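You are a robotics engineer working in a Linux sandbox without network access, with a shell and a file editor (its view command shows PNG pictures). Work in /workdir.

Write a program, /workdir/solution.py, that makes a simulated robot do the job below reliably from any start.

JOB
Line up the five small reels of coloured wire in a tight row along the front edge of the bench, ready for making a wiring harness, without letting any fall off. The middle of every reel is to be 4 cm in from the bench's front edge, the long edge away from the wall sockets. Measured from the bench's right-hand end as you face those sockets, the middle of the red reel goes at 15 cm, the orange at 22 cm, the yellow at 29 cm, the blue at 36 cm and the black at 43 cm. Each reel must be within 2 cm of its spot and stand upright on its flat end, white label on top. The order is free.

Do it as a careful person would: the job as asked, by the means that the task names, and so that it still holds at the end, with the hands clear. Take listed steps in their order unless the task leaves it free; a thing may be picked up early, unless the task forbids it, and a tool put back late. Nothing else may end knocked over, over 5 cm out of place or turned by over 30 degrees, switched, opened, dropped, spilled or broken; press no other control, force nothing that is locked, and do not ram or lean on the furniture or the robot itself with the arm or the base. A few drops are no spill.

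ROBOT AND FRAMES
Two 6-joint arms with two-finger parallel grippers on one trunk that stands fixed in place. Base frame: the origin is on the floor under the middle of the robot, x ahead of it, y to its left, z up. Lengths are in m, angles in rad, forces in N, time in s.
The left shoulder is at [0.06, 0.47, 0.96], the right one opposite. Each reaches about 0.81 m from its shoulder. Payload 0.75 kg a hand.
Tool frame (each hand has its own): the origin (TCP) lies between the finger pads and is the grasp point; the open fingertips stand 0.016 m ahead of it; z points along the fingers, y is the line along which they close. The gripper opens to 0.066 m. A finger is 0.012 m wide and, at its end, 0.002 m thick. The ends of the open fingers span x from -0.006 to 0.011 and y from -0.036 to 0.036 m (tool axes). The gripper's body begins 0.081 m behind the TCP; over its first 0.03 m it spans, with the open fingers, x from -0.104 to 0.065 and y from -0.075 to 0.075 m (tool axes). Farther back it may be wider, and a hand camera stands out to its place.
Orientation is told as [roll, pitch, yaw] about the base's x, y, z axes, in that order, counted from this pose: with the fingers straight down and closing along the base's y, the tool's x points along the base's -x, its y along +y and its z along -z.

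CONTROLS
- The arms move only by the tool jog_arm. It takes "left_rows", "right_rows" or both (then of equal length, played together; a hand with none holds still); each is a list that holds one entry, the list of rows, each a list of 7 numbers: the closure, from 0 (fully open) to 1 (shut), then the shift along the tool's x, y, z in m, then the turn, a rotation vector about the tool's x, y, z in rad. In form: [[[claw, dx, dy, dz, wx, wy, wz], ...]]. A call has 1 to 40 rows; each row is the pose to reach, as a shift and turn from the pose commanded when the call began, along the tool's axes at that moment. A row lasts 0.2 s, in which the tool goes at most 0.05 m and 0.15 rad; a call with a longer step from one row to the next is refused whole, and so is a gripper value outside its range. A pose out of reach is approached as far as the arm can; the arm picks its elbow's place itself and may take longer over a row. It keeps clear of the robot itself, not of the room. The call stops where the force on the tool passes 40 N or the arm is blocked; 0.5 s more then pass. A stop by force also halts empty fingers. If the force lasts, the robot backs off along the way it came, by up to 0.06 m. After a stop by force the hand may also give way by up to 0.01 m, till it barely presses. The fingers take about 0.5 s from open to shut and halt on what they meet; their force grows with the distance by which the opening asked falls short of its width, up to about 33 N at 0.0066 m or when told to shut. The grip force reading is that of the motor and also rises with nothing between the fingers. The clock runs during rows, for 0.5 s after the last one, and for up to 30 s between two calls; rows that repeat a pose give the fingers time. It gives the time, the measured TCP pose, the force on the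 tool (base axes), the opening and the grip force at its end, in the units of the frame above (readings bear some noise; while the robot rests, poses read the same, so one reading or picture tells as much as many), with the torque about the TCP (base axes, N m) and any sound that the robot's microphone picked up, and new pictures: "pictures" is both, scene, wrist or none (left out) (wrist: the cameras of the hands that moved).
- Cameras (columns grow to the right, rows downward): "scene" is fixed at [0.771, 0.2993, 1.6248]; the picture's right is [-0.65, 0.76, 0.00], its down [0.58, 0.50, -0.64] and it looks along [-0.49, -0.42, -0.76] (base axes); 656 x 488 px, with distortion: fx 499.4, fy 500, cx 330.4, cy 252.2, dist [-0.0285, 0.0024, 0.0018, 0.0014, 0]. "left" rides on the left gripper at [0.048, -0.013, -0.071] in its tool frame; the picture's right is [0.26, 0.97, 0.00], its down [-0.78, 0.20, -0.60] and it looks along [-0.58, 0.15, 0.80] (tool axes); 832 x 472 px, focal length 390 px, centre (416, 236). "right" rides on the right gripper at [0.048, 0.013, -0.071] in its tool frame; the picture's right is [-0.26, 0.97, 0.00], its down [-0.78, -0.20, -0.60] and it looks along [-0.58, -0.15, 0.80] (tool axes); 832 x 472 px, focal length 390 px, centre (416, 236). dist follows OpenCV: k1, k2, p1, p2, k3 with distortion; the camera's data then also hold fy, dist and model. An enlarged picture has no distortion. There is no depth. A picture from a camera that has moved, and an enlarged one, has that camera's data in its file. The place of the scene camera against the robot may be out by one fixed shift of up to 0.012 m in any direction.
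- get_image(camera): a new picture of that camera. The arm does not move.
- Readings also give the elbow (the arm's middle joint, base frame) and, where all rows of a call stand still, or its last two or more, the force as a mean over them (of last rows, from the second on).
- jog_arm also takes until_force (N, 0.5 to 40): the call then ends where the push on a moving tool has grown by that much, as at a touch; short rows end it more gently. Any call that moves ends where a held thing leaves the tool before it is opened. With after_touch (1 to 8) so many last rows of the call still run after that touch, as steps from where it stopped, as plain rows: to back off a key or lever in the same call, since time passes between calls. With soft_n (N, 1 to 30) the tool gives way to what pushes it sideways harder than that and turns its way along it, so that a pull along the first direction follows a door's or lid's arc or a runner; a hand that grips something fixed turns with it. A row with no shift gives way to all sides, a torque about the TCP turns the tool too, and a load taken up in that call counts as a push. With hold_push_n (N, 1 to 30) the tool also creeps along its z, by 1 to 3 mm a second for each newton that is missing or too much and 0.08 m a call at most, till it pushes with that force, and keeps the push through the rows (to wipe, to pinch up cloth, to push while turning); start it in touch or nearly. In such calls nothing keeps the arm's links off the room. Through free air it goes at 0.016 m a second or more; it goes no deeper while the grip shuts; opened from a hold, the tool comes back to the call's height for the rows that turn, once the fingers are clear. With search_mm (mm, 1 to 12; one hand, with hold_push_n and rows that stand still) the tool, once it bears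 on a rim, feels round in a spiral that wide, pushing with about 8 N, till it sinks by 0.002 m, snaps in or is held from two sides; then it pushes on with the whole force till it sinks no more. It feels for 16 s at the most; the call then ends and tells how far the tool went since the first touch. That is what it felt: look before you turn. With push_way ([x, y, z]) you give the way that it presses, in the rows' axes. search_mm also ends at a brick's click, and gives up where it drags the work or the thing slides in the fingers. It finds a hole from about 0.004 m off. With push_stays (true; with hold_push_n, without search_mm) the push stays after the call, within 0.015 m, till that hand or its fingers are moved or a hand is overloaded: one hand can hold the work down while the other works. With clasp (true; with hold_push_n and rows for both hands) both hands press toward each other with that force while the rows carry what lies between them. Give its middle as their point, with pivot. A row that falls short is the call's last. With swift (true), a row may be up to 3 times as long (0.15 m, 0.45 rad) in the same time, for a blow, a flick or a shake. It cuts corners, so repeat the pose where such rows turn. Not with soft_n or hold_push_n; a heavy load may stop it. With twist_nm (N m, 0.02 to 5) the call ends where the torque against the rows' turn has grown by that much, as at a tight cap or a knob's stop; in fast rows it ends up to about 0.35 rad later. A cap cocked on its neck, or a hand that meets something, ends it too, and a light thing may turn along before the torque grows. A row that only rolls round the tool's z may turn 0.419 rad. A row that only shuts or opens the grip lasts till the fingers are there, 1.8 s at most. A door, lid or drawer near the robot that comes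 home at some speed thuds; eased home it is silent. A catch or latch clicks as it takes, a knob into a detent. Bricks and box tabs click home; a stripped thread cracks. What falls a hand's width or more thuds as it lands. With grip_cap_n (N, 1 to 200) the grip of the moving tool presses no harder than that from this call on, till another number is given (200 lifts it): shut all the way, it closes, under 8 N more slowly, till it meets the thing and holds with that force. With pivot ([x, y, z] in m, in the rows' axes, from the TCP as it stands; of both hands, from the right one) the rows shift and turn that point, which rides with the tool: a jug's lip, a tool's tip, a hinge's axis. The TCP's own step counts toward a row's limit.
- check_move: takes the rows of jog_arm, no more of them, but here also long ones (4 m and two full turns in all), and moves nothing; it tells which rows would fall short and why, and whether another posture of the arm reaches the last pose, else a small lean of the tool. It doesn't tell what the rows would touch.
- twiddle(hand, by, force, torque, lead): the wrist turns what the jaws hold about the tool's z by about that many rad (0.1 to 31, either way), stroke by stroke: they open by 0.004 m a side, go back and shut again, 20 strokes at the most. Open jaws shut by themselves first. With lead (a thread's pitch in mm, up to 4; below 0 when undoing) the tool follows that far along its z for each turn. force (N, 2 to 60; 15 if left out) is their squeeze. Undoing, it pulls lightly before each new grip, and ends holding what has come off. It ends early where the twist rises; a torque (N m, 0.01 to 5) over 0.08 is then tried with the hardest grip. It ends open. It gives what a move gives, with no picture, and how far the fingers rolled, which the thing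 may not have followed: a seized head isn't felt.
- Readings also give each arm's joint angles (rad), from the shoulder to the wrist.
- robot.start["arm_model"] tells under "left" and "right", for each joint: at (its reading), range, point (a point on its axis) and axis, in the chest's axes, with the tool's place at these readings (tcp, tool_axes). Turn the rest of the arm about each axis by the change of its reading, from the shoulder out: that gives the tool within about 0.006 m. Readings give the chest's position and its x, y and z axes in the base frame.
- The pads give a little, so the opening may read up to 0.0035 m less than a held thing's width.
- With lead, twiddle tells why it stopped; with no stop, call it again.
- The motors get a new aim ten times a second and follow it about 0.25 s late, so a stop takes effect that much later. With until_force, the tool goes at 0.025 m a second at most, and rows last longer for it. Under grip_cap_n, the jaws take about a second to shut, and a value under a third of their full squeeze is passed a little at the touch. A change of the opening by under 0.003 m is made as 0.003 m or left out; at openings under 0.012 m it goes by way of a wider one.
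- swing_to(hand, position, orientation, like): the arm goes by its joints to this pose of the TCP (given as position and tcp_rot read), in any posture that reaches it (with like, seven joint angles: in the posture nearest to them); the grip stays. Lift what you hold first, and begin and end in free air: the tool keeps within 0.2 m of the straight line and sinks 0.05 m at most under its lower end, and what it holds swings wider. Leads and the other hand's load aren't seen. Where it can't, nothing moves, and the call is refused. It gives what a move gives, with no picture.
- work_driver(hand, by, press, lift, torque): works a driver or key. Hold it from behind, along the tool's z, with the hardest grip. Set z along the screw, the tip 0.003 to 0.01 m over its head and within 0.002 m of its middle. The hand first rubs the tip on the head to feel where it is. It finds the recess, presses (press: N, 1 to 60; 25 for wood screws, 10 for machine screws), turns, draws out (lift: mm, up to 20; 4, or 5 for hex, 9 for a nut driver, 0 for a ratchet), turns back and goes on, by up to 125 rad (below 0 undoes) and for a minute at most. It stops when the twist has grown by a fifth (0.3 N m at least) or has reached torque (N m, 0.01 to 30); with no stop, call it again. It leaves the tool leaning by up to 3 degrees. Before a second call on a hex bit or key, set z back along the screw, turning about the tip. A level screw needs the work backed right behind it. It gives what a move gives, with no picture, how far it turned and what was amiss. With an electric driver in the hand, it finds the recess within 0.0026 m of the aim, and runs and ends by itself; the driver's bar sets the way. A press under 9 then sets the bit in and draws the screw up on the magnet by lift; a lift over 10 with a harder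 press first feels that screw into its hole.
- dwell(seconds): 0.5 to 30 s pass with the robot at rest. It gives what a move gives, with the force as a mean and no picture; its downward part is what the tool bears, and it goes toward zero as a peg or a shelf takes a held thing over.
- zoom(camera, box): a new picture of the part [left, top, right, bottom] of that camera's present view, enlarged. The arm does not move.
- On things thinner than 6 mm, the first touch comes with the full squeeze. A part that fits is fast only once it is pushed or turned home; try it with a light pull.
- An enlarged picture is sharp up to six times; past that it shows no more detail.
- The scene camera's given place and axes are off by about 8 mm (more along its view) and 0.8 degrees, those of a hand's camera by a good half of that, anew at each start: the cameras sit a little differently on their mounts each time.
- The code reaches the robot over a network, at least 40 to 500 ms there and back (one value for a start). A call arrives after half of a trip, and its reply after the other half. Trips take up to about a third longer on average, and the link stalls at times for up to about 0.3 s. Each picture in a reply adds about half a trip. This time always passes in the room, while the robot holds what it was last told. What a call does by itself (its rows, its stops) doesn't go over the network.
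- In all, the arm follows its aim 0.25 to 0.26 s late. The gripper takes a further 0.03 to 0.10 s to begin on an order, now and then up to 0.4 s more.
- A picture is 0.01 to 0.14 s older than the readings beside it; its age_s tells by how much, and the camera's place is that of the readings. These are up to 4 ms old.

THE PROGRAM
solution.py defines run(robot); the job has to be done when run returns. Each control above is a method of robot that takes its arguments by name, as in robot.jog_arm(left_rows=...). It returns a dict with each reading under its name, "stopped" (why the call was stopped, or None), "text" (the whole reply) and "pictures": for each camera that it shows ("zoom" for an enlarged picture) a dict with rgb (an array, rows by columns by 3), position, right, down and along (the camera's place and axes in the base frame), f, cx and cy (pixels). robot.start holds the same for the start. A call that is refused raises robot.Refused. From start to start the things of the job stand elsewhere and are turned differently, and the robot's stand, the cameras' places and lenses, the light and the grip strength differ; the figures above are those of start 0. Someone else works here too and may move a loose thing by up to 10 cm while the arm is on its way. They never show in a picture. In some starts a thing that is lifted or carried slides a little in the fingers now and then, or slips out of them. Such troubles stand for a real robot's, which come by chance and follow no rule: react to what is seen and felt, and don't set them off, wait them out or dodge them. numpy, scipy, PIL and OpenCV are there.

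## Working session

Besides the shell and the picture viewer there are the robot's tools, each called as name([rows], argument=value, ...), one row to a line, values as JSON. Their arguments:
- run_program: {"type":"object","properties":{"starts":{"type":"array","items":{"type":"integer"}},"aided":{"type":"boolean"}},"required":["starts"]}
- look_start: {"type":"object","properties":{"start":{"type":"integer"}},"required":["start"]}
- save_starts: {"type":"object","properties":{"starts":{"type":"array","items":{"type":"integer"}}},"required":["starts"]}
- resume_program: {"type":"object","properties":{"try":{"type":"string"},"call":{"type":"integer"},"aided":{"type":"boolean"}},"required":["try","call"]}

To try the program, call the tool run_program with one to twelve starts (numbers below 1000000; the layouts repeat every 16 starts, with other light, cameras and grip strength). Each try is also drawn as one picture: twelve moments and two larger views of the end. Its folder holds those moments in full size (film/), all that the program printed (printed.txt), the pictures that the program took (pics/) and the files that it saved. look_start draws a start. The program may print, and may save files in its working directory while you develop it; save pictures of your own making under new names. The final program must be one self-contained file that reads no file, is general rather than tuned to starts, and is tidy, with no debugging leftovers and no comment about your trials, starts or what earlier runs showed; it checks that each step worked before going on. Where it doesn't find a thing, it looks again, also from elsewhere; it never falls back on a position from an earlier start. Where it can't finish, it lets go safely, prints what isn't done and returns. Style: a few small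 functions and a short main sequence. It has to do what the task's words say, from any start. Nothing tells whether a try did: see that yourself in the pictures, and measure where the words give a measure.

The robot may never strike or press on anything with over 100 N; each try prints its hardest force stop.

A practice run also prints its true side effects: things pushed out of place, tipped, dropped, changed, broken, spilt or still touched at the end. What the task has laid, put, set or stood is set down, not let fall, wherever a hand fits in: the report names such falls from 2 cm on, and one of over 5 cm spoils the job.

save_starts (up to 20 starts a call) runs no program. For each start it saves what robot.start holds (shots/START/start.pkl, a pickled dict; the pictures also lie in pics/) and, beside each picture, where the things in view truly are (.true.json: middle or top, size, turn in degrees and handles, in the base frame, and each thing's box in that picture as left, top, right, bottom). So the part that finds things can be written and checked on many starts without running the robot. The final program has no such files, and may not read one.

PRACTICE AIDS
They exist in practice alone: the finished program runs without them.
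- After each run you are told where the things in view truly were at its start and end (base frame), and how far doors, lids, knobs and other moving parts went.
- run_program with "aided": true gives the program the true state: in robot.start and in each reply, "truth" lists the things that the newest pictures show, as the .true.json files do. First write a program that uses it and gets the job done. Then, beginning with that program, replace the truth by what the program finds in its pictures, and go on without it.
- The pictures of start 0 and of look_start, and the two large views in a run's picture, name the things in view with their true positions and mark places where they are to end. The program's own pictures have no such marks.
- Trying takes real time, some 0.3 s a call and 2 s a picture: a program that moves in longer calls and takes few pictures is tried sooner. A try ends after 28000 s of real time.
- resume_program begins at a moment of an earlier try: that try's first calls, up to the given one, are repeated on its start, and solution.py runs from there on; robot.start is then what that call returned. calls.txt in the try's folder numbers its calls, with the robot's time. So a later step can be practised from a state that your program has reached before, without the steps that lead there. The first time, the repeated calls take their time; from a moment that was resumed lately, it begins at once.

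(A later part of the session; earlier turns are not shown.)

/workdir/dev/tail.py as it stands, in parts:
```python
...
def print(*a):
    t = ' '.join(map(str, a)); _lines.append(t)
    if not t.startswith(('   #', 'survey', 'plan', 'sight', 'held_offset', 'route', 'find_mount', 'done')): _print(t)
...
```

```bash
cd /workdir; ls runs; cat runs/012_start9/log.txt | cut -c1-220 | head -120
```

```text
002_start10
005_start1
006_start1
006_start2
007_start0
007_start10
007_start11
007_start13
007_start14
007_start5
007_start7
008_start0
009_start1
009_start2
009_start3
009_start4
009_start5
009_start6
009_start7
009_start8
010_start10
010_start11
010_start12
010_start13
010_start14
010_start15
010_start16
010_start17
010_start18
010_start20
010_start5
010_start9
011_start0
011_start33
011_start8
011_start9
012_start0
012_start21
012_start33
012_start9
   #1 t1.4 swing_to  left p[0.3116 0.217  1.0289] r[0.026 0.026 0.004] F[ 11.6 -12.9   5.6] w0.066  
   #2 get_image {'camera': 'left'} [ 0.504 -0.124  0.815] [0.51  0.11  0.815] [ 0.502 -0.209  0.815] [0.48  0.22  0.815] [0.52  0.    0.815]
find_mount_shift [-0.0075  0.0007  0.0104]
   #3 t3.5 swing_to  left p[0.2625 0.347  1.0555] r[ 0.006  0.015 -0.398] F[11.1 -8.4  5.4] w0.066  
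   #4 t5.0 swing_to  right p[ 0.3106 -0.2166  1.0291] r[-0.024  0.025 -0.002] F[10.1 10.7  4.1] w0.066  
   #5 get_image {'camera': 'right'} [ 0.504 -0.124  0.815] [0.51  0.11  0.815] [ 0.502 -0.209  0.815] [0.48  0.22  0.815] [0.52  0.    0.815]
find_mount_shift [-0.0042 -0.0003  0.0015]
   #6 t7.2 swing_to  right p[ 0.2626 -0.3466  1.0561] r[-0.002  0.014  0.403] F[8.9 7.2 3.7] w0.066  
   #7 t9.1 swing_to  right p[ 0.2412 -0.1849  1.1528] r[-0.056 -0.169  0.265] F[ -4.2 -11.9 -10.5] w0.066  
   #8 t10.8 jog_arm 3 right p[ 0.241  -0.1843  1.1533] r[-0.054 -0.171  0.266] F[-1.4 -2.4  0.6] w0.0  
   #9 get_image {'camera': 'right'} [ 0.504 -0.124  0.815] [0.51  0.11  0.815] [ 0.502 -0.209  0.815] [0.48  0.22  0.815] [0.52  0.    0.815]
   #10 t13.2 jog_arm 3 right p[ 0.2411 -0.1839  1.1532] r[-0.056 -0.171  0.265] F[ -5.5  -9.9 -10.1] w0.066  
   #11 get_image {'camera': 'right'} [ 0.504 -0.124  0.815] [0.51  0.11  0.815] [ 0.502 -0.209  0.815] [0.48  0.22  0.815] [0.52  0.    0.815]
   #12 t15.0 swing_to  right p[ 0.2534 -0.1055  1.1588] r[-0.112 -0.352  0.273] F[ -3.9 -13.9 -11.1] w0.066  
   #13 t16.8 jog_arm 3 right p[ 0.2535 -0.1032  1.1592] r[-0.108 -0.363  0.269] F[-2.6 -9.8 -7.2] w0.0  
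   #14 get_image {'camera': 'right'} [ 0.504 -0.124  0.815] [0.51  0.11  0.815] [ 0.502 -0.209  0.815] [0.48  0.22  0.815] [0.52  0.    0.815]
   #15 t19.6 jog_arm 3 right p[ 0.2534 -0.103   1.1591] r[-0.107 -0.361  0.27 ] F[2.1 7.9 7.7] w0.0658  
survey {'black': '(171.4,350.1)', 'red': '(155.2,225.8)', 'yellow': '(153.2,140.4)', 'orange': '(161.4,460.4)', 'blue': '(131.4,570.7)', 'top': np.float64(0.8301), 'yaw': np.float64(-0.67)}
plan cost TEST 31.920712936781456 black right 55.0 [14.8365 10.4352]
   #16 t21.8 swing_to  right p[ 0.4372 -0.0292  0.9103] r[-0.005 -0.955  0.262] F[-0.1  4.3  5.1] w0.0658  
   #17 get_image {'camera': 'right'} [ 0.504 -0.124  0.815] [0.51  0.11  0.815] [ 0.502 -0.209  0.815] [0.48  0.22  0.815] [0.52  0.    0.815]
sight [ 0.5264 -0.0065  0.8318] diff [ 0.2295 -0.1007  1.7058] level [-1.0462  0.1457  0.    ]
   #18 t24.8 jog_arm 8 right p[ 0.4904 -0.0171  0.8489] r[ 0.028 -0.96   0.228] F[ -8.9 -11.    5.4] w0.0658  
   #19 get_image {'camera': 'right'} [ 0.504 -0.124  0.815] [0.51  0.11  0.815] [ 0.502 -0.209  0.815] [0.48  0.22  0.815] [0.52  0.    0.815]
sight [ 0.5263 -0.0046  0.8319] diff [-0.0442  1.8865  0.0441] level [-1.0527  0.3561  0.    ]
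   #20 t26.7 jog_arm 3 right p[ 0.4905 -0.0126  0.8508] r[ 0.035 -0.969  0.23 ] F[ -7.6 -14.1   5. ] w0.0658  
   #21 get_image {'camera': 'right'} [ 0.504 -0.124  0.815] [0.51  0.11  0.815] [ 0.502 -0.209  0.815] [0.48  0.22  0.815] [0.52  0.    0.815]
sight [ 0.5263 -0.0049  0.8321] diff [-0.062  -0.3311  0.2037] level [-1.0436  0.3431  0.    ]
   #22 t29.6 jog_arm 8 right p[ 0.527  -0.0062  0.8256] r[ 0.033 -0.969  0.23 ] F[-10.7 -12.8   6.3] w0.0658  
   #23 t31.2 jog_arm 3 right p[ 0.5277 -0.0052  0.8258] r[ 0.04  -0.97   0.223] F[-7.2 -8.6  6.2] w0.0533  
   #24 t33.1 jog_arm 6 right p[ 0.5282 -0.0042  0.8649] r[ 0.049 -0.969  0.22 ] F[ 5.8  6.8 -9.6] w0.0533  
   #25 t35.9 jog_arm 10 right p[ 0.6018 -0.0078  0.8646] r[ 0.042 -0.968  0.147] F[-17.3 -19.8   2.5] w0.0533  
   #26 get_image {'camera': 'right'} [ 0.504 -0.124  0.815] [0.51  0.11  0.815] [ 0.502 -0.209  0.815] [0.48  0.22  0.815] [ 0.597 -0.004  0.855]
held_offset (0.0,0.0)
   #27 t37.8 jog_arm 3 right p[ 0.6022 -0.0071  0.8611] r[ 0.037 -0.965  0.149] F[-15.2 -18.4   4.4] w0.0533  
   #28 t39.4 jog_arm 4 right p[ 0.6039 -0.0044  0.8704] r[ 0.047 -0.971  0.143] F[-1.7 -3.7 -7.5] w0.0533  
   #29 t41.0 jog_arm 4 right p[ 0.6025 -0.0049  0.8634] r[ 0.028 -0.964  0.164] F[-1.8 -3.5  3.5] w0.0533  
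   #30 t42.4 jog_arm 3 right p[ 0.6007 -0.0078  0.8586] r[ 0.028 -0.955  0.154] F[19.5 24.2 -7.7] w0.0533  
   #31 t45.5 jog_arm 11 right p[ 0.6024 -0.0083  0.8244] r[ 0.031 -0.958  0.147] F[-13.6 -13.9   7.5] w0.0533  
   #32 t46.5 jog_arm 1 right p[ 0.6025 -0.0085  0.8243] r[ 0.035 -0.958  0.141] F[ 1.7  3.4 -1.1] w0.0533  
   #33 t48.1 jog_arm 3 right p[ 0.6024 -0.0085  0.8244] r[ 0.035 -0.957  0.143] F[ 4.7  5.  -1.7] w0.066  
   #34 t50.5 jog_arm 8 right p[ 0.5733 -0.0149  0.8512] r[ 0.033 -0.953  0.148] F[16.3 17.9 -8.4] w0.066  
   #35 t52.3 jog_arm 5 right p[ 0.5423 -0.0222  0.9113] r[ 0.04  -0.953  0.14 ] F[13.1 15.9 -5.7] w0.066  
   #36 t54.5 swing_to  right p[ 0.2577 -0.1579  1.1536] r[-0.061 -0.161  0.249] F[ 7.3 13.2  7.2] w0.066  
   #37 t56.3 jog_arm 3 right p[ 0.2557 -0.1584  1.1536] r[-0.065 -0.152  0.255] F[ 5.9 10.   7. ] w0.0  
   #38 get_image {'camera': 'right'} [ 0.504 -0.124  0.815] [0.51  0.11  0.815] [ 0.502 -0.209  0.815] [0.48  0.22  0.815] [ 0.597 -0.005  0.815]
   #39 t59.4 jog_arm 3 right p[ 0.2555 -0.1584  1.1535] r[-0.065 -0.152  0.257] F[1.5 2.1 1.7] w0.0657  
   #40 get_image {'camera': 'right'} [ 0.504 -0.124  0.815] [0.51  0.11  0.815] [ 0.502 -0.209  0.815] [0.48  0.22  0.815] [ 0.597 -0.005  0.815]
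   #41 t61.2 swing_to  right p[ 0.2514 -0.1086  1.1587] r[-0.107 -0.361  0.278] F[ -3.8 -13.2  -9.4] w0.0657  
   #42 t63.0 jog_arm 3 right p[ 0.2517 -0.1064  1.1593] r[-0.105 -0.367  0.278] F[-0.8 -2.8  1.2] w0.0  
   #43 get_image {'camera': 'right'} [ 0.504 -0.124  0.815] [0.51  0.11  0.815] [ 0.502 -0.209  0.815] [0.48  0.22  0.815] [ 0.597 -0.005  0.815]
   #44 t65.3 jog_arm 3 right p[ 0.2517 -0.1062  1.1592] r[-0.105 -0.367  0.278] F[-0.4 -1.4  2. ] w0.066  
survey {'black': '(248.5,346.1)', 'red': '(155.0,226.2)', 'yellow': '(153.2,140.7)', 'orange': '(160.7,461.1)', 'blue': '(130.4,571.3)', 'top': np.float64(0.8294), 'yaw': np.float64(-0.14)}
   #45 t66.6 swing_to  right p[ 0.2545 -0.1588  1.1535] r[-0.059 -0.165  0.257] F[ 6.1 14.4  8.6] w0.066  
   #46 t68.4 jog_arm 3 right p[ 0.2537 -0.1616  1.1532] r[-0.059 -0.157  0.257] F[ 7.2 13.9 10.4] w0.0  
   #47 get_image {'camera': 'right'} [ 0.504 -0.124  0.815] [0.51  0.11  0.815] [ 0.502 -0.209  0.815] [0.48  0.22  0.815] [ 0.597 -0.005  0.815]
   #48 t71.5 jog_arm 3 right p[ 0.2535 -0.1616  1.1532] r[-0.061 -0.157  0.258] F[-1.7 -2.8 -3.1] w0.066  
   #49 get_image {'camera': 'right'} [ 0.504 -0.124  0.815] [0.51  0.11  0.815] [ 0.502 -0.209  0.815] [0.48  0.22  0.815] [ 0.597 -0.005  0.815]
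   #50 t73.3 swing_to  right p[ 0.2512 -0.1065  1.1575] r[-0.112 -0.359  0.27 ] F[ -4.  -14.5  -9.6] w0.066  
   #51 t75.1 jog_arm 3 right p[ 0.2511 -0.105   1.1582] r[-0.11  -0.37   0.267] F[ -2.2 -10.5  -7.3] w0.0  
   #52 get_image {'camera': 'right'} [ 0.504 -0.124  0.815] [0.51  0.11  0.815] [ 0.502 -0.209  0.815] [0.48  0.22  0.815] [ 0.597 -0.005  0.815]
   #53 t77.8 jog_arm 3 right p[ 0.2516 -0.1046  1.1584] r[-0.106 -0.372  0.267] F[ 1.1 -0.9 -0.9] w0.0657  
survey {'black': '(248.7,346.1)', 'red': '(155.2,226.1)', 'yellow': '(153.4,140.8)', 'orange': '(161.1,461.0)', 'blue': '(130.8,571.2)', 'top': np.float64(0.8283), 'yaw': np.float64(-0.64)}
plan cost 0.7 yellow right (153.4,140.8) -> (40.0,290.0) lean 10 yaws [29.7484 50.5884]
   #54 t79.8 swing_to  right p[ 0.4858 -0.2251  0.9551] r[-0.007 -0.166  0.519] F[2.1 1.8 6. ] w0.0657  
   #55 get_image {'camera': 'right'} [ 0.504 -0.124  0.815] [0.51  0.11  0.815] [ 0.502 -0.209  0.815] [0.48  0.22  0.815] [ 0.597 -0.005  0.815]
sight [ 0.5045 -0.2094  0.8303] diff [0.7819 6.9522 2.0364] level [-0.7609 -0.5585  0.    ]
   #56 t82.7 jog_arm 8 right p[ 0.4965 -0.2121  0.8667] r[ 0.012 -0.161  0.517] F[2.7 1.3 5.4] w0.0657  
   #57 get_image {'camera': 'right'} [ 0.504 -0.124  0.815] [0.51  0.11  0.815] [ 0.502 -0.209  0.815] [0.48  0.22  0.815] [ 0.597 -0.005  0.815]
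sight [ 0.5041 -0.2094  0.8305] diff [-0.3788 -0.0576  0.1488] level [-0.8274 -0.3805  0.    ]
   #58 t85.8 jog_arm 9 right p[ 0.5031 -0.2072  0.8221] r[ 0.014 -0.169  0.52 ] F[2.  1.9 5.4] w0.0657  
   #59 t87.4 jog_arm 3 right p[ 0.5031 -0.2073  0.8218] r[ 0.016 -0.169  0.522] F[4.8 2.9 9.1] w0.0543  
   #60 t89.0 jog_arm 4 right p[ 0.5048 -0.2065  0.8375] r[ 0.016 -0.182  0.517] F[ 2.3  1.4 -9.5] w0.0543  
   #61 t94.6 jog_arm 24 right p[ 0.3885 -0.0627  0.8376] r[ 0.012 -0.189  0.882] F[-10.6 -13.9  -0.2] w0.0543  
   #62 get_image {'camera': 'right'} [ 0.504 -0.124  0.815] [0.51  0.11  0.815] [ 0.387 -0.063  0.83 ] [0.48  0.22  0.815] [ 0.597 -0.005  0.815]
held_offset (0.8,-0.4)
   #63 t97.3 jog_arm 7 right p[ 0.3874 -0.0629  0.823 ] r[ 0.012 -0.198  0.881] F[ 3.   0.3 14.9] w0.0543  
   #64 t98.3 jog_arm 1 right p[ 0.3875 -0.0627  0.8231] r[ 0.012 -0.199  0.883] F[ 8.4 11.6  0.7] w0.0543  
   #65 t100.3 jog_arm 3 right p[ 0.3875 -0.0626  0.8231] r[ 0.014 -0.199  0.883] F[ 0.   0.3 -0.3] w0.066  
   #66 t102.9 jog_arm 9 right p[ 0.3858 -0.0681  0.8682] r[ 0.012 -0.206  0.88 ] F[ 2.6  3.1 -7.8] w0.066  
   #67 t104.9 jog_arm 6 right p[ 0.3812 -0.0743  0.9477] r[ 0.012 -0.206  0.88 ] F[-0.2  0.2 -8.7] w0.066  
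   #68 t106.7 swing_to  right p[ 0.2544 -0.1594  1.148 ] r[-0.067 -0.15   0.283] F[ 1.2  0.8 -7.4] w0.066  
   #69 t108.5 jog_arm 3 right p[ 0.2538 -0.16    1.1494] r[-0.07  -0.155  0.284] F[ 3.6  5.9 -1.1] w0.0  
   #70 get_image {'camera': 'right'} [ 0.504 -0.124  0.815] [0.51  0.11  0.815] [ 0.386 -0.063  0.815] [0.48  0.22  0.815] [ 0.597 -0.005  0.815]
   #71 t111.6 jog_arm 3 right p[ 0.2536 -0.1598  1.1498] r[-0.068 -0.157  0.285] F[-1.4 -2.6 -2.1] w0.066  
   #72 get_image {'camera': 'right'} [ 0.504 -0.124  0.815] [0.51  0.11  0.815] [ 0.386 -0.063  0.815] [0.48  0.22  0.815] [ 0.597 -0.005  0.815]
   #73 t113.4 swing_to  right p[ 0.2504 -0.1077  1.1584] r[-0.108 -0.36   0.293] F[ -4.4 -13.8  -8.9] w0.066  
   #74 t115.2 jog_arm 3 right p[ 0.2509 -0.1054  1.1594] r[-0.105 -0.366  0.291] F[ -1.6 -10.7  -9. ] w0.0  
   #75 get_image {'camera': 'right'} [ 0.504 -0.124  0.815] [0.51  0.11  0.815] [ 0.386 -0.063  0.815] [0.48  0.22  0.815] [ 0.597 -0.005  0.815]
   #76 t117.9 jog_arm 3 right p[ 0.2508 -0.1052  1.1594] r[-0.103 -0.367  0.293] F[-0.2  4.4  4.7] w0.066  
survey {'blue': '(130.6,571.0)', 'yellow': '(36.7,287.6)', 'black': '(248.7,345.6)', 'red': '(155.1,225.6)', 'orange': '(160.9,460.7)', 'top': np.float64(0.8297), 'yaw': np.float64(0.83)}
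plan cost 0.7 blue left (130.6,571.0) -> (40.0,360.0) lean 10 yaws [-30.7986 -54.3392]
   #77 t120.0 swing_to  right p[ 0.261  -0.3483  1.0561] r[-0.007  0.02   0.4  ] F[7.6 6.1 5.2] w0.066  
   #78 t121.9 swing_to  left p[0.4568 0.2325 0.9521] r[-0.002 -0.147 -0.536] F[-15.8   8.3  -2.3] w0.066  
   #79 get_image {'camera': 'left'} [ 0.504 -0.124  0.815] [0.51  0.11  0.815] [ 0.386 -0.063  0.815] [0.48  0.22  0.815] [ 0.597 -0.005  0.815]
sight [0.4829 0.2214 0.8296] diff [ 4.4248  0.7928 -0.1708] level [-1.8535 -0.6289  0.    ]
   #80 t124.8 jog_arm 8 left p[0.4766 0.226  0.8668] r[ 0.019 -0.14  -0.546] F[-0.3 -0.4  5. ] w0.066  
   #81 get_image {'camera': 'left'} [ 0.504 -0.124  0.815] [0.51  0.11  0.815] [ 0.386 -0.063  0.815] [0.48  0.22  0.815] [ 0.597 -0.005  0.815]
sight [0.4824 0.22   0.8298] diff [-0.5312 -1.4956  0.2298] level [-1.8021 -0.6762  0.    ]
   #82 t127.9 jog_arm 9 left p[0.4819 0.2205 0.8203] r[ 0.019 -0.14  -0.544] F[0.7 0.3 6.5] w0.066  
   #83 t129.5 jog_arm 3 left p[0.4822 0.2204 0.82  ] r[ 0.021 -0.142 -0.546] F[ 4.3 -2.9  9.9] w0.055  
   #84 t131.1 jog_arm 4 left p[0.4821 0.221  0.8325] r[ 0.025 -0.143 -0.547] F[ -0.5   1.1 -11.5] w0.055  
   #85 t137.5 jog_arm 28 left p[0.3924 0.0075 0.835 ] r[ 0.005 -0.143 -0.948] F[-15.4  21.9  -0.3] w0.055  
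   #86 get_image {'camera': 'left'} [ 0.504 -0.124  0.815] [0.51  0.11  0.815] [ 0.386 -0.063  0.815] [0.391 0.007 0.828] [ 0.597 -0.005  0.815]
held_offset (0.8,-0.1)
   #87 t140.3 jog_arm 7 left p[0.3943 0.0067 0.8217] r[ 0.009 -0.155 -0.949] F[-1.  -1.5 11.5] w0.0551  
   #88 t141.2 jog_arm 1 left p[0.3943 0.007  0.8228] r[ 0.008 -0.151 -0.951] F[-6.9  9.9 -1.6] w0.0551  
   #89 t142.8 jog_arm 3 left p[0.3953 0.0072 0.8229] r[ 0.012 -0.156 -0.955] F[ 1.6 -1.8  0. ] w0.066  
   #90 t145.2 jog_arm 8 left p[0.3926 0.0107 0.865 ] r[ 0.009 -0.155 -0.951] F[-1.8  1.4 -8.8] w0.066  
   #91 t147.2 jog_arm 6 left p[0.3883 0.0156 0.9477] r[ 0.01  -0.157 -0.951] F[-0.8  1.4 -9.7] w0.066  
   #92 t149.3 swing_to  left p[0.2635 0.348  1.0557] r[ 0.002  0.016 -0.408] F[10.  -6.4  5. ] w0.066  
   #93 t151.1 swing_to  right p[ 0.2519 -0.1666  1.1599] r[-0.042 -0.164  0.276] F[ -5.4 -11.3 -11.4] w0.066  
   #94 t152.9 jog_arm 3 right p[ 0.2518 -0.1655  1.1604] r[-0.047 -0.17   0.276] F[0.9 0.1 2.5] w0.0  
   #95 get_image {'camera': 'right'} [ 0.504 -0.124  0.815] [0.51  0.11  0.815] [ 0.386 -0.063  0.815] [0.394 0.007 0.815] [ 0.597 -0.005  0.815]
   #96 t155.3 jog_arm 3 right p[ 0.2518 -0.1654  1.1603] r[-0.047 -0.17   0.277] F[-1.8 -3.9 -1.8] w0.066  
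   #97 get_image {'camera': 'right'} [ 0.504 -0.124  0.815] [0.51  0.11  0.815] [ 0.386 -0.063  0.815] [0.394 0.007 0.815] [ 0.597 -0.005  0.815]
   #98 t157.1 swing_to  right p[ 0.2511 -0.1065  1.1584] r[-0.11  -0.358  0.288] F[ -3.6 -14.1  -9.4] w0.066  
   #99 t158.9 jog_arm 3 right p[ 0.2519 -0.1035  1.1588] r[-0.112 -0.37   0.289] F[0.6 0.6 3.5] w0.0  
   #100 get_image {'camera': 'right'} [ 0.504 -0.124  0.815] [0.51  0.11  0.815] [ 0.386 -0.063  0.815] [0.394 0.007 0.815] [ 0.597 -0.005  0.815]
   #101 t161.3 jog_arm 3 right p[ 0.2514 -0.1032  1.1585] r[-0.11  -0.368  0.291] F[ 0.7 -1.6 -0.7] w0.0655  
```

```bash
cd /workdir; sed -n 262,322p dev/core.py; cat runs/012_start9/log.txt | cut -c1-220 | sed -n 175,300p
```

```text
    outline, reels = mat_outline(view), flat(view.labels)
    outline = outline[abs(outline - reels.mean()) < 0.7]

    def front_of(inward):
        return on_line((outline / inward).real, (reels / inward).real.min() - 0.01)

    inward = max(np.exp(1j * np.radians(np.arange(-25, 25, 0.25))), key=lambda way: front_of(way).sum())
    front = outline[front_of(inward)] / inward
    if len(front) < 120:
        return None
    inward *= np.exp(-1j * np.polyfit(front.imag, front.real, 1)[0])
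    front, outline = outline[front_of(inward)] / inward, outline / inward
    side = outline[abs(outline.real - front.real.mean() - 0.08) < 0.075]
    side = side[on_line(side.imag, (reels / inward).imag.min() - 0.01)]
    if len(side) < 40 or abs(front.imag - side.imag.mean()).min() > 0.02:
        return None
    return complex(front.real.mean() - MAT_INSET, side.imag.mean()) * inward, inward


def find_mount_shift(shots):
    """How far a hand's camera sits from its stated place (tool axes), from the outline of the
    open fingers in shots of (picture, TCP, tool axes)."""
    edges = np.concatenate([FINGER_EDGES, FINGER_EDGES[:, ::-1] * [1, -1, 1]])
    way = np.repeat(edges[:, 1] - edges[:, 0], 12, 0)
    points = np.repeat(edges[:, 0], 12, 0) + way * np.tile(np.linspace(0.1, 0.9, 12), 6)[:, None]

    def contrast(shot, shifts, width):
        picture, tcp, tool = shot
        axes = np.column_stack([picture["right"], picture["down"], picture["along"]])

        def pixels(places):
            seen = (tcp + places @ tool.T - picture["position"]) @ axes
            return seen[..., :2] / seen[..., 2:] * picture["f"] + [picture["cx"] - 0.5, picture["cy"] - 0.5]

        across = (pixels(points + 0.01 * way) - pixels(points))[:, ::-1] * [-1, 1]
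        across *= width / np.linalg.norm(across, axis=1, keepdims=True)
        light = cv2.GaussianBlur(np.log(np.float32(picture["rgb"].max(2)) + 10), (0, 0), 1)
        outline = pixels(points - shifts[:, None])
        return np.clip(sample(light, outline + across) - sample(light, outline - across), -0.5, 0.5).mean(1)

    shift = np.zeros(3)
    for count, step, width in ((12, 0.0012, 4), (4, 0.0004, 2), (3, 0.0001, 1.5)):
        shifts = shift + step * (np.indices([2 * count + 1] * 3).reshape(3, -1).T - count)
        scores = np.mean([contrast(shot, shifts, width) for shot in shots], 0)
        shift = shifts[scores.argmax()]
    return shift if scores.max() > 0.15 else None


# ---------------------------------------------------------------- arms

class Arm:
    """One arm. Its first three joints stick within a dead band, which moves take up beforehand."""

    def __init__(self, robot, hand):
        self.robot, self.hand, self.grip = robot, hand, OPEN
        self.shoulder = np.add(robot.start["chest position"], robot.start["arm_model"][hand]["point"][1])
        self.mount_shift, self.failures = np.zeros(3), Counter()
        self.read(robot.start)
        self.command = self.tcp, self.tool

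    def read(self, reply):
   #148 t232.0 jog_arm 8 left p[0.4935 0.1218 0.8595] r[ 0.009 -0.499 -0.682] F[-14.1  11.5   3. ] w0.066  
   #149 t233.3 jog_arm 3 left p[0.4944 0.1251 0.8576] r[ 0.012 -0.496 -0.676] F[ 16.2 -13.6  -6. ] w0.066  
   #150 t234.7 jog_arm 3 left p[0.4931 0.1238 0.8584] r[ 0.007 -0.497 -0.679] F[10.7 -8.4 -6.8] w0.066  
   #151 t236.1 jog_arm 3 left p[0.4947 0.1242 0.8604] r[ 0.007 -0.503 -0.672] F[ 1.7 -0.7 -8.3] w0.066  
   #152 get_image {'camera': 'left'} [ 0.389 -0.199  0.815] [0.51  0.11  0.815] [ 0.386 -0.063  0.815] [0.394 0.007 0.815] [ 0.597 -0.005  0.815]
sight [0.5113 0.1075 0.8289] diff [-0.7876 -1.7751  0.4578] level [-1.1685 -0.8474  0.    ]
   #153 t239.0 jog_arm 8 left p[0.5103 0.1074 0.8218] r[ 0.01  -0.499 -0.677] F[-14.1  12.    4.5] w0.066  
   #154 t240.6 jog_arm 3 left p[0.5108 0.1065 0.8223] r[ 0.009 -0.503 -0.677] F[-14.7  13.3   2.7] w0.0542  
   #155 t242.2 jog_arm 4 left p[0.5097 0.1069 0.8325] r[ 0.005 -0.494 -0.672] F[ -2.    2.5 -11.2] w0.0542  
   #156 t243.5 jog_arm 2 left p[0.5121 0.1056 0.8403] r[ 0.007 -0.51  -0.674] F[ 2.  -2.7 -8.7] w0.0542  
   #157 t245.1 jog_arm 4 left p[0.5094 0.1075 0.8362] r[ 0.009 -0.497 -0.676] F[ 2.9 -1.2  4.3] w0.0542  
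   #158 t249.1 jog_arm 16 left p[ 0.475  -0.0257  0.8356] r[ 0.004 -0.494 -0.876] F[-18.6  22.2   0.6] w0.0542  
   #159 get_image {'camera': 'left'} [ 0.389 -0.199  0.815] [ 0.475 -0.024  0.827] [ 0.386 -0.063  0.815] [0.394 0.007 0.815] [ 0.597 -0.005  0.815]
held_offset (0.7,0.0)
   #160 t251.8 jog_arm 7 left p[ 0.4749 -0.0266  0.8231] r[ 0.007 -0.501 -0.878] F[-4.8  6.6  9.3] w0.0541  
   #161 t252.7 jog_arm 1 left p[ 0.4751 -0.0266  0.8231] r[ 0.007 -0.501 -0.878] F[-9.7 11.  -2.1] w0.0541  
   #162 t255.2 jog_arm 3 left p[ 0.4748 -0.0263  0.8231] r[ 0.007 -0.497 -0.88 ] F[ 3.2 -3.1 -0.2] w0.066  
   #163 t257.6 jog_arm 8 left p[ 0.4658 -0.0136  0.8611] r[ 0.011 -0.492 -0.882] F[ 17.6 -21.8  -4.9] w0.066  
   #164 t259.6 jog_arm 6 left p[0.4545 0.0002 0.9405] r[ 0.012 -0.508 -0.88 ] F[ 5.9 -6.2 -6.8] w0.066  
   #165 t261.6 swing_to  left p[0.2636 0.3477 1.0554] r[ 0.004  0.014 -0.407] F[10.5 -7.1  5.6] w0.066  
   #166 t263.4 swing_to  right p[ 0.2527 -0.1626  1.1609] r[-0.056 -0.164  0.27 ] F[ -4.8 -11.6 -11.1] w0.066  
   #167 t265.2 jog_arm 3 right p[ 0.2526 -0.1615  1.1608] r[-0.054 -0.167  0.269] F[1.4 0.5 3.4] w0.0  
   #168 get_image {'camera': 'right'} [ 0.389 -0.199  0.815] [ 0.475 -0.024  0.815] [ 0.386 -0.063  0.815] [0.394 0.007 0.815] [ 0.597 -0.005  0.815]
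   #169 t267.7 jog_arm 3 right p[ 0.2527 -0.1611  1.1607] r[-0.054 -0.167  0.269] F[-1.1 -5.6 -4.1] w0.0657  
   #170 get_image {'camera': 'right'} [ 0.389 -0.199  0.815] [ 0.475 -0.024  0.815] [ 0.386 -0.063  0.815] [0.394 0.007 0.815] [ 0.597 -0.005  0.815]
survey {'orange': '(125.9,326.0)', 'blue': '(44.5,357.1)', 'yellow': '(36.8,287.1)', 'red': '(39.8,150.6)', 'black': '(248.5,345.3)', 'top': np.float64(0.8297), 'yaw': np.float64(0.15)}
plan cost 2.0 orange right (125.9,326.0) -> (40.0,220.0) lean 20 yaws [36.8781 65.7094]
   #171 t270.1 swing_to  right p[ 0.4425 -0.0497  0.9447] r[-0.011 -0.323  0.647] F[-11.9 -12.7  -1.5] w0.0657  
   #172 get_image {'camera': 'right'} [ 0.389 -0.199  0.815] [ 0.475 -0.024  0.815] [ 0.386 -0.063  0.815] [0.394 0.007 0.815] [ 0.597 -0.005  0.815]
sight [ 0.4779 -0.026   0.8308] diff [ 1.0147 -1.2534  1.1002] level [-0.899  -0.6372  0.    ]
   #173 t273.6 jog_arm 10 right p[ 0.466  -0.0339  0.8662] r[ 0.013 -0.347  0.635] F[-9.8 -9.3  1.6] w0.0657  
   #174 get_image {'camera': 'right'} [ 0.389 -0.199  0.815] [ 0.475 -0.024  0.815] [ 0.386 -0.063  0.815] [0.394 0.007 0.815] [ 0.597 -0.005  0.815]
sight [ 0.4778 -0.0252  0.831 ] diff [-0.0997  0.7571  0.2416] level [-0.8832 -0.6205  0.    ]
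   #175 t276.7 jog_arm 9 right p[ 0.4776 -0.0244  0.824 ] r[ 0.018 -0.346  0.637] F[-13.5 -13.9   3.5] w0.0657  
   #176 t278.3 jog_arm 3 right p[ 0.4777 -0.0235  0.8242] r[ 0.023 -0.347  0.639] F[-14.  -13.9   3.3] w0.054  
   #177 t279.9 jog_arm 4 right p[ 0.4796 -0.0236  0.838 ] r[ 0.021 -0.347  0.636] F[  0.1   0.8 -10. ] w0.054  
   #178 t285.1 jog_arm 22 right p[ 0.3898 -0.1324  0.8373] r[ 0.021 -0.351  1.141] F[12.8  9.6 -6. ] w0.054  
   #179 get_image {'camera': 'right'} [ 0.389 -0.199  0.815] [ 0.388 -0.134  0.828] [ 0.386 -0.063  0.815] [0.394 0.007 0.815] [ 0.597 -0.005  0.815]
held_offset (1.1,-0.8)
   #180 t287.0 jog_arm 3 right p[ 0.3919 -0.1293  0.8407] r[ 0.018 -0.36   1.143] F[-0.5 -1.3 -7.1] w0.054  
   #181 t288.4 jog_arm 3 right p[ 0.3911 -0.1292  0.8378] r[ 0.019 -0.356  1.14 ] F[-0.2 -1.1  2.9] w0.054  
   #182 t290.4 jog_arm 6 right p[ 0.3908 -0.1282  0.8241] r[ 0.018 -0.365  1.138] F[ 1.4  0.1 13. ] w0.0538  
   #183 t291.4 jog_arm 1 right p[ 0.391  -0.1282  0.824 ] r[ 0.02  -0.365  1.135] F[-3.2 -2.9 -1. ] w0.0538  
   #184 t293.2 jog_arm 3 right p[ 0.3905 -0.1286  0.8239] r[ 0.019 -0.361  1.138] F[-3.6 -2.4 -0.6] w0.0658  
   #185 t295.8 jog_arm 9 right p[ 0.386  -0.1399  0.8665] r[ 0.018 -0.363  1.136] F[ 9.9 10.2 -5.4] w0.0658  
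   #186 t297.8 jog_arm 6 right p[ 0.3792 -0.1533  0.9445] r[ 0.021 -0.363  1.14 ] F[ 0.1 -0.2 -8.8] w0.0658  
   #187 t299.9 swing_to  right p[ 0.2536 -0.1589  1.1493] r[-0.068 -0.148  0.269] F[ 1.9 -0.6 -7.2] w0.0658  
   #188 t301.6 jog_arm 3 right p[ 0.253  -0.1596  1.1515] r[-0.066 -0.154  0.267] F[ 1.2  0.6 -5.8] w0.0  
   #189 get_image {'camera': 'right'} [ 0.389 -0.199  0.815] [ 0.39  -0.13   0.815] [ 0.386 -0.063  0.815] [0.394 0.007 0.815] [ 0.597 -0.005  0.815]
   #190 t304.4 jog_arm 3 right p[ 0.253  -0.1596  1.1518] r[-0.066 -0.156  0.267] F[-1.  -1.7 -1.8] w0.066  
   #191 get_image {'camera': 'right'} [ 0.389 -0.199  0.815] [ 0.39  -0.13   0.815] [ 0.386 -0.063  0.815] [0.394 0.007 0.815] [ 0.597 -0.005  0.815]
survey {'blue': '(44.6,357.2)', 'orange': '(40.7,219.6)', 'yellow': '(36.9,287.1)', 'red': '(40.0,150.5)', 'black': '(248.4,345.5)', 'top': np.float64(0.8294), 'yaw': np.float64(-0.06)}
plan cost 14.3 black left (248.4,345.5) -> (40.0,430.0) lean 50 yaws [-41.5298 -49.7811]
   #192 t306.8 swing_to  right p[ 0.2613 -0.3484  1.0561] r[-0.009  0.023  0.401] F[9.  7.1 5.8] w0.066  
   #193 t309.3 swing_to  left p[0.5329 0.0543 0.9097] r[-0.002 -0.841 -0.721] F[-14.4  12.4   1.8] w0.066  
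   #194 get_image {'camera': 'left'} [ 0.389 -0.199  0.815] [ 0.39  -0.13   0.815] [ 0.386 -0.063  0.815] [0.394 0.007 0.815] [ 0.597 -0.005  0.815]
sight [ 0.5972 -0.0103  0.8281] diff [-1.4898 -3.3758 -1.334 ] level [-0.9004 -1.1044  0.    ]
   #195 t312.1 jog_arm 8 left p[0.571  0.0114 0.851 ] r[-0.005 -0.846 -0.726] F[-19.4  17.2   2. ] w0.066  
   #196 t313.5 jog_arm 3 left p[0.5705 0.0153 0.8465] r[-0.002 -0.839 -0.723] F[ 20.8 -19.1  -6.8] w0.066  
   #197 t314.9 jog_arm 3 left p[0.5712 0.0122 0.8511] r[-0.002 -0.847 -0.723] F[-1.7  2.  -8. ] w0.066  
   #198 get_image {'camera': 'left'} [ 0.389 -0.199  0.815] [ 0.39  -0.13   0.815] [ 0.386 -0.063  0.815] [0.394 0.007 0.815] [ 0.597 -0.005  0.815]
sight [ 0.5971 -0.01    0.8285] diff [-0.1015  0.3641  0.416 ] level [-0.8412 -1.1108  0.    ]
   #199 t317.8 jog_arm 8 left p[ 0.5957 -0.0113  0.8218] r[-0.005 -0.85  -0.719] F[-24.4  21.4   4.3] w0.066  
   #200 t319.4 jog_arm 3 left p[ 0.5966 -0.0112  0.8217] r[ 0.002 -0.848 -0.728] F[-15.3  15.1   3.9] w0.0541  
   #201 t321.6 jog_arm 6 left p[ 0.5962 -0.01    0.8553] r[-0.003 -0.841 -0.719] F[-1.5  1.8 -9.5] w0.0541  
   #202 t322.9 jog_arm 3 left p[ 0.5959 -0.0097  0.8585] r[-0.002 -0.84  -0.719] F[ 25.1 -21.4  -7. ] w0.0541  
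   #203 t324.5 jog_arm 4 left p[ 0.5957 -0.0116  0.8606] r[-0.002 -0.846 -0.728] F[-24.1  22.1   2.3] w0.0541  
   #204 t330.5 jog_arm 24 left p[0.3881 0.0795 0.8542] r[-0.018 -0.836 -0.867] F[ 1.5 -2.4  2.8] w0.0541 stopped in row 24 (left hand): the force on the tool passed its limit at 40 N (the readings are from after the stop
the left arm was stopped: stopped in row 24 (left hand): the force on the tool passed its limit at 40 N (the readings are from after the stop); the commanded pose is now the measured one
   #205 t331.9 jog_arm 3 left p[0.3868 0.0805 0.8532] r[-0.016 -0.815 -0.871] F[ -0.8   2.5 -11.7] w0.0541  
   #206 t336.3 jog_arm 18 left p[ 0.5975 -0.0078  0.8574] r[-0.019 -0.806 -0.869] F[-27.5  21.2   0.7] w0.0541  
   #207 t339.3 jog_arm 11 left p[ 0.5988 -0.0058  0.8211] r[-0.016 -0.815 -0.863] F[ 7.3 -3.9 10.5] w0.0541  
   #208 t340.3 jog_arm 1 left p[ 0.599  -0.0058  0.821 ] r[-0.016 -0.815 -0.863] F[ 3.3 -2.3 -0.5] w0.0541  
   #209 t342.3 jog_arm 3 left p[ 0.5992 -0.0058  0.821 ] r[-0.016 -0.817 -0.863] F[ 8.8 -6.3  0. ] w0.066  
   #210 t344.7 jog_arm 8 left p[0.5813 0.0161 0.8463] r[-0.016 -0.801 -0.866] F[ 23.4 -19.6  -7.3] w0.066  
   #211 t346.5 jog_arm 5 left p[0.5645 0.0407 0.9125] r[-0.012 -0.813 -0.866] F[ 19.9 -15.4  -5. ] w0.066  
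   #212 t348.7 swing_to  left p[0.2632 0.3469 1.0552] r[ 0.     0.014 -0.405] F[11.9 -6.3  5.3] w0.066  
   #213 t350.7 swing_to  right p[ 0.2511 -0.1643  1.1592] r[-0.049 -0.171  0.262] F[ -4.3 -12.1 -11.3] w0.066  
   #214 t352.5 jog_arm 3 right p[ 0.2514 -0.1631  1.1604] r[-0.052 -0.168  0.26 ] F[ -5.1 -12.2 -12.3] w0.0  
   #215 get_image {'camera': 'right'} [ 0.389 -0.199  0.815] [ 0.39  -0.13   0.815] [ 0.386 -0.063  0.815] [0.394 0.007 0.815] [0.601 0.001 0.815]
   #216 t355.3 jog_arm 3 right p[ 0.2514 -0.163   1.1606] r[-0.052 -0.169  0.26 ] F[1.2 1.1 1.2] w0.0657  
   #217 get_image {'camera': 'right'} [ 0.389 -0.199  0.815] [ 0.39  -0.13   0.815] [ 0.386 -0.063  0.815] [0.394 0.007 0.815] [0.601 0.001 0.815]
survey {'blue': '(44.7,357.2)', 'orange': '(40.7,219.7)', 'red': '(39.9,150.6)', 'yellow': '(36.8,287.1)', 'black': '(252.1,351.2)', 'top': np.float64(0.8294), 'yaw': np.float64(-0.25)}
plan cost 14.7 black left (252.1,351.2) -> (40.0,430.0) lean 55 yaws [-40.9881 -49.787 ]
   #218 t357.8 swing_to  right p[ 0.2617 -0.3484  1.0558] r[-0.007  0.024  0.403] F[8.9 5.9 6.1] w0.0657  
   #219 t360.4 swing_to  left p[0.5313 0.063  0.9021] r[-0.002 -0.929 -0.709] F[-13.5  13.    3.5] w0.066  
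   #220 get_image {'camera': 'left'} [ 0.389 -0.199  0.815] [ 0.39  -0.13   0.815] [ 0.386 -0.063  0.815] [0.394 0.007 0.815] [0.601 0.001 0.815]
sight [ 0.6005 -0.0054  0.8279] diff [-1.9636 -4.1575 -1.441 ] level [-0.77   -1.2619  0.    ]
   #221 t363.4 jog_arm 8 left p[0.5726 0.0179 0.8469] r[-0.003 -0.931 -0.715] F[-18.4  15.6   3.2] w0.066  
   #222 get_image {'camera': 'left'} [ 0.389 -0.199  0.815] [ 0.39  -0.13   0.815] [ 0.386 -0.063  0.815] [0.394 0.007 0.815] [0.601 0.001 0.815]
sight [ 0.6005 -0.0055  0.8281] diff [-0.0029 -0.1421  0.1607] level [-0.7611 -1.2105  0.    ]
   #223 t366.3 jog_arm 8 left p[ 0.5998 -0.0072  0.8201] r[-0.004 -0.93  -0.719] F[-23.   19.7   5.3] w0.066  
   #224 t367.9 jog_arm 3 left p[ 0.6003 -0.0077  0.8209] r[-0.011 -0.935 -0.707] F[-1.6  2.5  4.5] w0.0536  
   #225 t370.0 jog_arm 6 left p[ 0.6011 -0.0068  0.8546] r[-0.009 -0.923 -0.709] F[-2.7  2.6 -9.3] w0.0536  
   #226 t371.3 jog_arm 3 left p[ 0.6009 -0.0076  0.862 ] r[-0.009 -0.932 -0.707] F[ 22.8 -19.8  -8.8] w0.0536  
   #227 t374.1 jog_arm 24 left p[0.5289 0.0315 0.8613] r[ 0.009 -0.927 -0.787] F[ 17.2  -8.4 -12.1] w0.0536  
   #228 get_image {'camera': 'left'} [ 0.389 -0.199  0.815] [ 0.39  -0.13   0.815] [ 0.386 -0.063  0.815] [0.394 0.007 0.815] [0.531 0.041 0.855]
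held_offset (0.0,0.0)
   #229 t376.7 jog_arm 21 left p[ 0.6808 -0.0173  0.9196] r[-0.007 -1.206 -0.665] F[-19.9  14.8   1.9] w0.0537  
   #230 t377.7 jog_arm 31 left p[ 0.6826 -0.0176  0.928 ] r[-0.005 -1.225 -0.665] F[ 4.9 -5.1  4.8] w0.0536  
   #231 t378.6 jog_arm 30 left p[ 0.6831 -0.0163  0.9256] r[ 0.002 -1.225 -0.667] F[ 9.2 -6.9  2.4] w0.0536  
   #232 t379.7 jog_arm 31 left p[ 0.6847 -0.0152  0.9256] r[-0.003 -1.223 -0.659] F[-17.5  11.8   1. ] w0.0536  
   #233 t380.6 jog_arm 35 left p[ 0.6846 -0.0146  0.9219] r[ 0.    -1.222 -0.665] F[-14.4  10.8   1.2] w0.0536  
the reel meets something above the bench
   #234 t382.2 jog_arm 12 left p[ 0.6903 -0.0102  1.0039] r[-0.014 -1.328 -0.646] F[-7.1  3.9  0.8] w0.0536  
   #235 t383.6 jog_arm 21 left p[ 0.6912 -0.0096  0.9564] r[ 0.007 -1.272 -0.66 ] F[ 9.2 -7.1 -4.2] w0.0536 stopped in row 3 (left hand): the force on the tool passed its limit at 40 N (the readings are from after the st
the left arm was stopped: stopped in row 3 (left hand): the force on the tool passed its limit at 40 N (the readings are from after the stop); the commanded pose is now the measured one
   #236 t385.2 jog_arm 9 left p[ 0.6902 -0.0095  0.9227] r[ 0.004 -1.271 -0.658] F[ 5.7 -5.5  5.2] w0.0536  
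   #237 t386.8 jog_arm 13 left p[ 0.6942 -0.0127  0.9736] r[ 0.    -1.337 -0.658] F[ 9.2 -6.  -6. ] w0.0536  
   #238 t387.8 jog_arm 40 left p[ 0.6946 -0.0105  1.0124] r[-0.002 -1.394 -0.651] F[-6.6  4.6  2.5] w0.0537  
   #239 t389.8 jog_arm 6 left p[ 0.6963 -0.0116  0.9564] r[-0.025 -1.351 -0.627] F[ 21.  -16.1  -5.4] w0.0536  
the reel meets something above the bench
   #240 t391.4 jog_arm 14 left p[ 0.6868 -0.0202  1.034 ] r[ 0.065 -1.447 -0.729] F[ 2.2  0.1 -7.4] w0.0537  
   #241 t393.2 jog_arm 25 left p[ 0.6632 -0.0087  1.1755] r[ 3.037 -1.506  2.574] F[-5.7  4.6  0.6] w0.0537  
   #242 t394.7 jog_arm 40 left p[0.6596 0.0018 1.2131] r[-3.117 -1.421  2.452] F[-2.2 -0.6 -2.9] w0.0537  
   #243 t397.3 jog_arm 40 left p[ 0.6649 -0.0022  1.1974] r[-3.138 -1.401  2.473] F[-6.6  3.8  0.4] w0.0537  
   #244 t401.3 jog_arm 16 left p[ 0.6737 -0.0088  1.1139] r[-3.142 -1.41   2.48 ] F[ 22.  -18.    3.5] w0.0537  
the reel meets something above the bench
   #245 t402.5 jog_arm 29 left p[ 0.6693 -0.008   1.1251] r[-3.115 -1.4    2.449] F[-17.5  11.9  -1.8] w0.0537 stopped in row 3 (left hand): the force on the tool passed its limit at 40 N (the readings are from after the
the left arm was stopped: stopped in row 3 (left hand): the force on the tool passed its limit at 40 N (the readings are from after the stop); the commanded pose is now the measured one
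NOT DONE: the row is not finished, since the left arm keeps being stopped
```

```bash
cd /workdir; cat > dev/jt.py <<'E'
import sys,pickle,numpy as np
np.set_printoptions(precision=3,suppress=True,linewidth=200)
t0,log=pickle.load(open(sys.argv[1]+'/log.pkl','rb'))
a,b=int(sys.argv[2]),int(sys.argv[3])
for n,(nm,kw,r) in enumerate(log,1):
    if a<=n<=b and 'right_position' in r and nm!='get_image':
        h=kw.get('hand') or ('left' if 'left_rows' in kw else 'right')
        print(n,nm,h,np.array(r[h+'_position']),np.array(r[h+'_joint angles']),np.array(r[h+'_force']),r['stopped'],[k for k in r if 'reach' in k])
E
python3 dev/jt.py runs/012_start9 15 36; grep -n "stopped\|out of\|keeps" runs/012_start9/log.txt | cut -c1-200; python3 - <<'E'
import pickle
s=pickle.load(open('/workdir/shots/0/start.pkl','rb'))
import pprint
pprint.pprint(s['arm_model']['right'])
E
```

```text
15 jog_arm right [ 0.253 -0.103  1.159] [ 1.257  0.152  0.     1.089 -0.368  1.775  0.906] [2.1 7.9 7.7] None []
16 swing_to right [ 0.437 -0.029  0.91 ] [ 1.068  0.534  0.     1.609 -1.271  0.67   1.74 ] [-0.1  4.3  5.1] None []
18 jog_arm right [ 0.49  -0.017  0.849] [ 0.984  0.754  0.     1.44  -1.374  0.585  1.822] [ -8.9 -11.    5.4] None []
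20 jog_arm right [ 0.49  -0.013  0.851] [ 0.988  0.757  0.     1.428 -1.379  0.583  1.824] [ -7.6 -14.1   5. ] None []
22 jog_arm right [ 0.527 -0.006  0.826] [ 0.937  0.887  0.     1.267 -1.344  0.55   1.747] [-10.7 -12.8   6.3] None []
23 jog_arm right [ 0.528 -0.005  0.826] [ 0.937  0.89   0.     1.258 -1.342  0.55   1.749] [-7.2 -8.6  6.2] None []
24 jog_arm right [ 0.528 -0.004  0.865] [ 0.935  0.815  0.     1.257 -1.223  0.565  1.609] [ 5.8  6.8 -9.6] None []
25 jog_arm right [ 0.602 -0.008  0.865] [ 0.846  1.023  0.     0.843 -0.958  0.654  1.281] [-17.3 -19.8   2.5] None []
27 jog_arm right [ 0.602 -0.007  0.861] [ 0.848  1.035  0.     0.831 -0.953  0.66   1.274] [-15.2 -18.4   4.4] None []
28 jog_arm right [ 0.604 -0.004  0.87 ] [ 0.848  1.035  0.     0.803 -0.93   0.67   1.246] [-1.7 -3.7 -7.5] None []
29 jog_arm right [ 0.603 -0.005  0.863] [ 0.848  1.04   0.     0.812 -0.934  0.668  1.244] [-1.8 -3.5  3.5] None []
30 jog_arm right [ 0.601 -0.008  0.859] [ 0.848  1.037  0.     0.831 -0.939  0.668  1.262] [19.5 24.2 -7.7] None []
31 jog_arm right [ 0.602 -0.008  0.824] [ 0.846  1.101  0.     0.822 -1.009  0.637  1.347] [-13.6 -13.9   7.5] None []
32 jog_arm right [ 0.603 -0.009  0.824] [ 0.846  1.101  0.     0.82  -1.005  0.637  1.347] [ 1.7  3.4 -1.1] None []
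33 jog_arm right [ 0.602 -0.009  0.824] [ 0.846  1.101  0.     0.82  -1.004  0.637  1.346] [ 4.7  5.  -1.7] None []
34 jog_arm right [ 0.573 -0.015  0.851] [ 0.876  0.944  0.     1.042 -1.08   0.628  1.456] [16.3 17.9 -8.4] None []
35 jog_arm right [ 0.542 -0.022  0.911] [ 0.913  0.752  0.     1.197 -1.047  0.674  1.436] [13.1 15.9 -5.7] None []
36 swing_to right [ 0.258 -0.158  1.154] [ 1.093  0.038  0.     1.216 -0.166  1.822  0.801] [ 7.3 13.2  7.2] None []
242:   #204 t330.5 jog_arm 24 left p[0.3881 0.0795 0.8542] r[-0.018 -0.836 -0.867] F[ 1.5 -2.4  2.8] w0.0541 stopped in row 24 (left hand): the force on the tool passed its limit at 40 N (the readings
243:the left arm was stopped: stopped in row 24 (left hand): the force on the tool passed its limit at 40 N (the readings are from after the stop); the commanded pose is now the measured one
280:   #235 t383.6 jog_arm 21 left p[ 0.6912 -0.0096  0.9564] r[ 0.007 -1.272 -0.66 ] F[ 9.2 -7.1 -4.2] w0.0536 stopped in row 3 (left hand): the force on the tool passed its limit at 40 N (the readin
281:the left arm was stopped: stopped in row 3 (left hand): the force on the tool passed its limit at 40 N (the readings are from after the stop); the commanded pose is now the measured one
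293:   #245 t402.5 jog_arm 29 left p[ 0.6693 -0.008   1.1251] r[-3.115 -1.4    2.449] F[-17.5  11.9  -1.8] w0.0537 stopped in row 3 (left hand): the force on the tool passed its limit at 40 N (the rea
294:the left arm was stopped: stopped in row 3 (left hand): the force on the tool passed its limit at 40 N (the readings are from after the stop); the commanded pose is now the measured one
295:NOT DONE: the row is not finished, since the left arm keeps being stopped
{'at': [-0.81105, 0.04311, 0.0, 1.52158, -0.00227, 1.6167, -0.81036],
 'axis': [[0.0, 0.0, 1.0],
          [0.725, 0.6888, 0.0],
          [0.0, 0.0, 0.0],
          [0.725, 0.6888, 0.0],
          [0.6888, -0.7249, 0.0063],
          [0.725, 0.6888, -0.0022],
          [-0.0289, 0.0273, -0.9992]],
 'point': [[0.06, -0.47, -0.048],
           [0.06, -0.47, 0.0],
           [0.06, -0.47, 0.0],
           [0.1099, -0.5225, 0.2972],
           [0.2476, -0.6675, 0.2984],
           [0.3165, -0.74, 0.299],
           [0.3135, -0.7371, 0.1944]],
 'range': [[-3.05433, 3.05433],
           [-1.81514, 1.22173],
           [0.0, 0.0],
           [0.03491, 3.10669],
           [-3.05433, 3.05433],
           [-1.8326, 2.19911],
           [-3.05433, 3.05433]],
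 'slides': [False, False, False, False, False, False, False],
 'tcp': [0.3108, -0.7345, 0.0994],
 'tool_axes': [[-0.9996, 0.001, 0.0282],
               [0.0018, 0.9996, 0.0272],
               [-0.0281, 0.0273, -0.9992]]}
```

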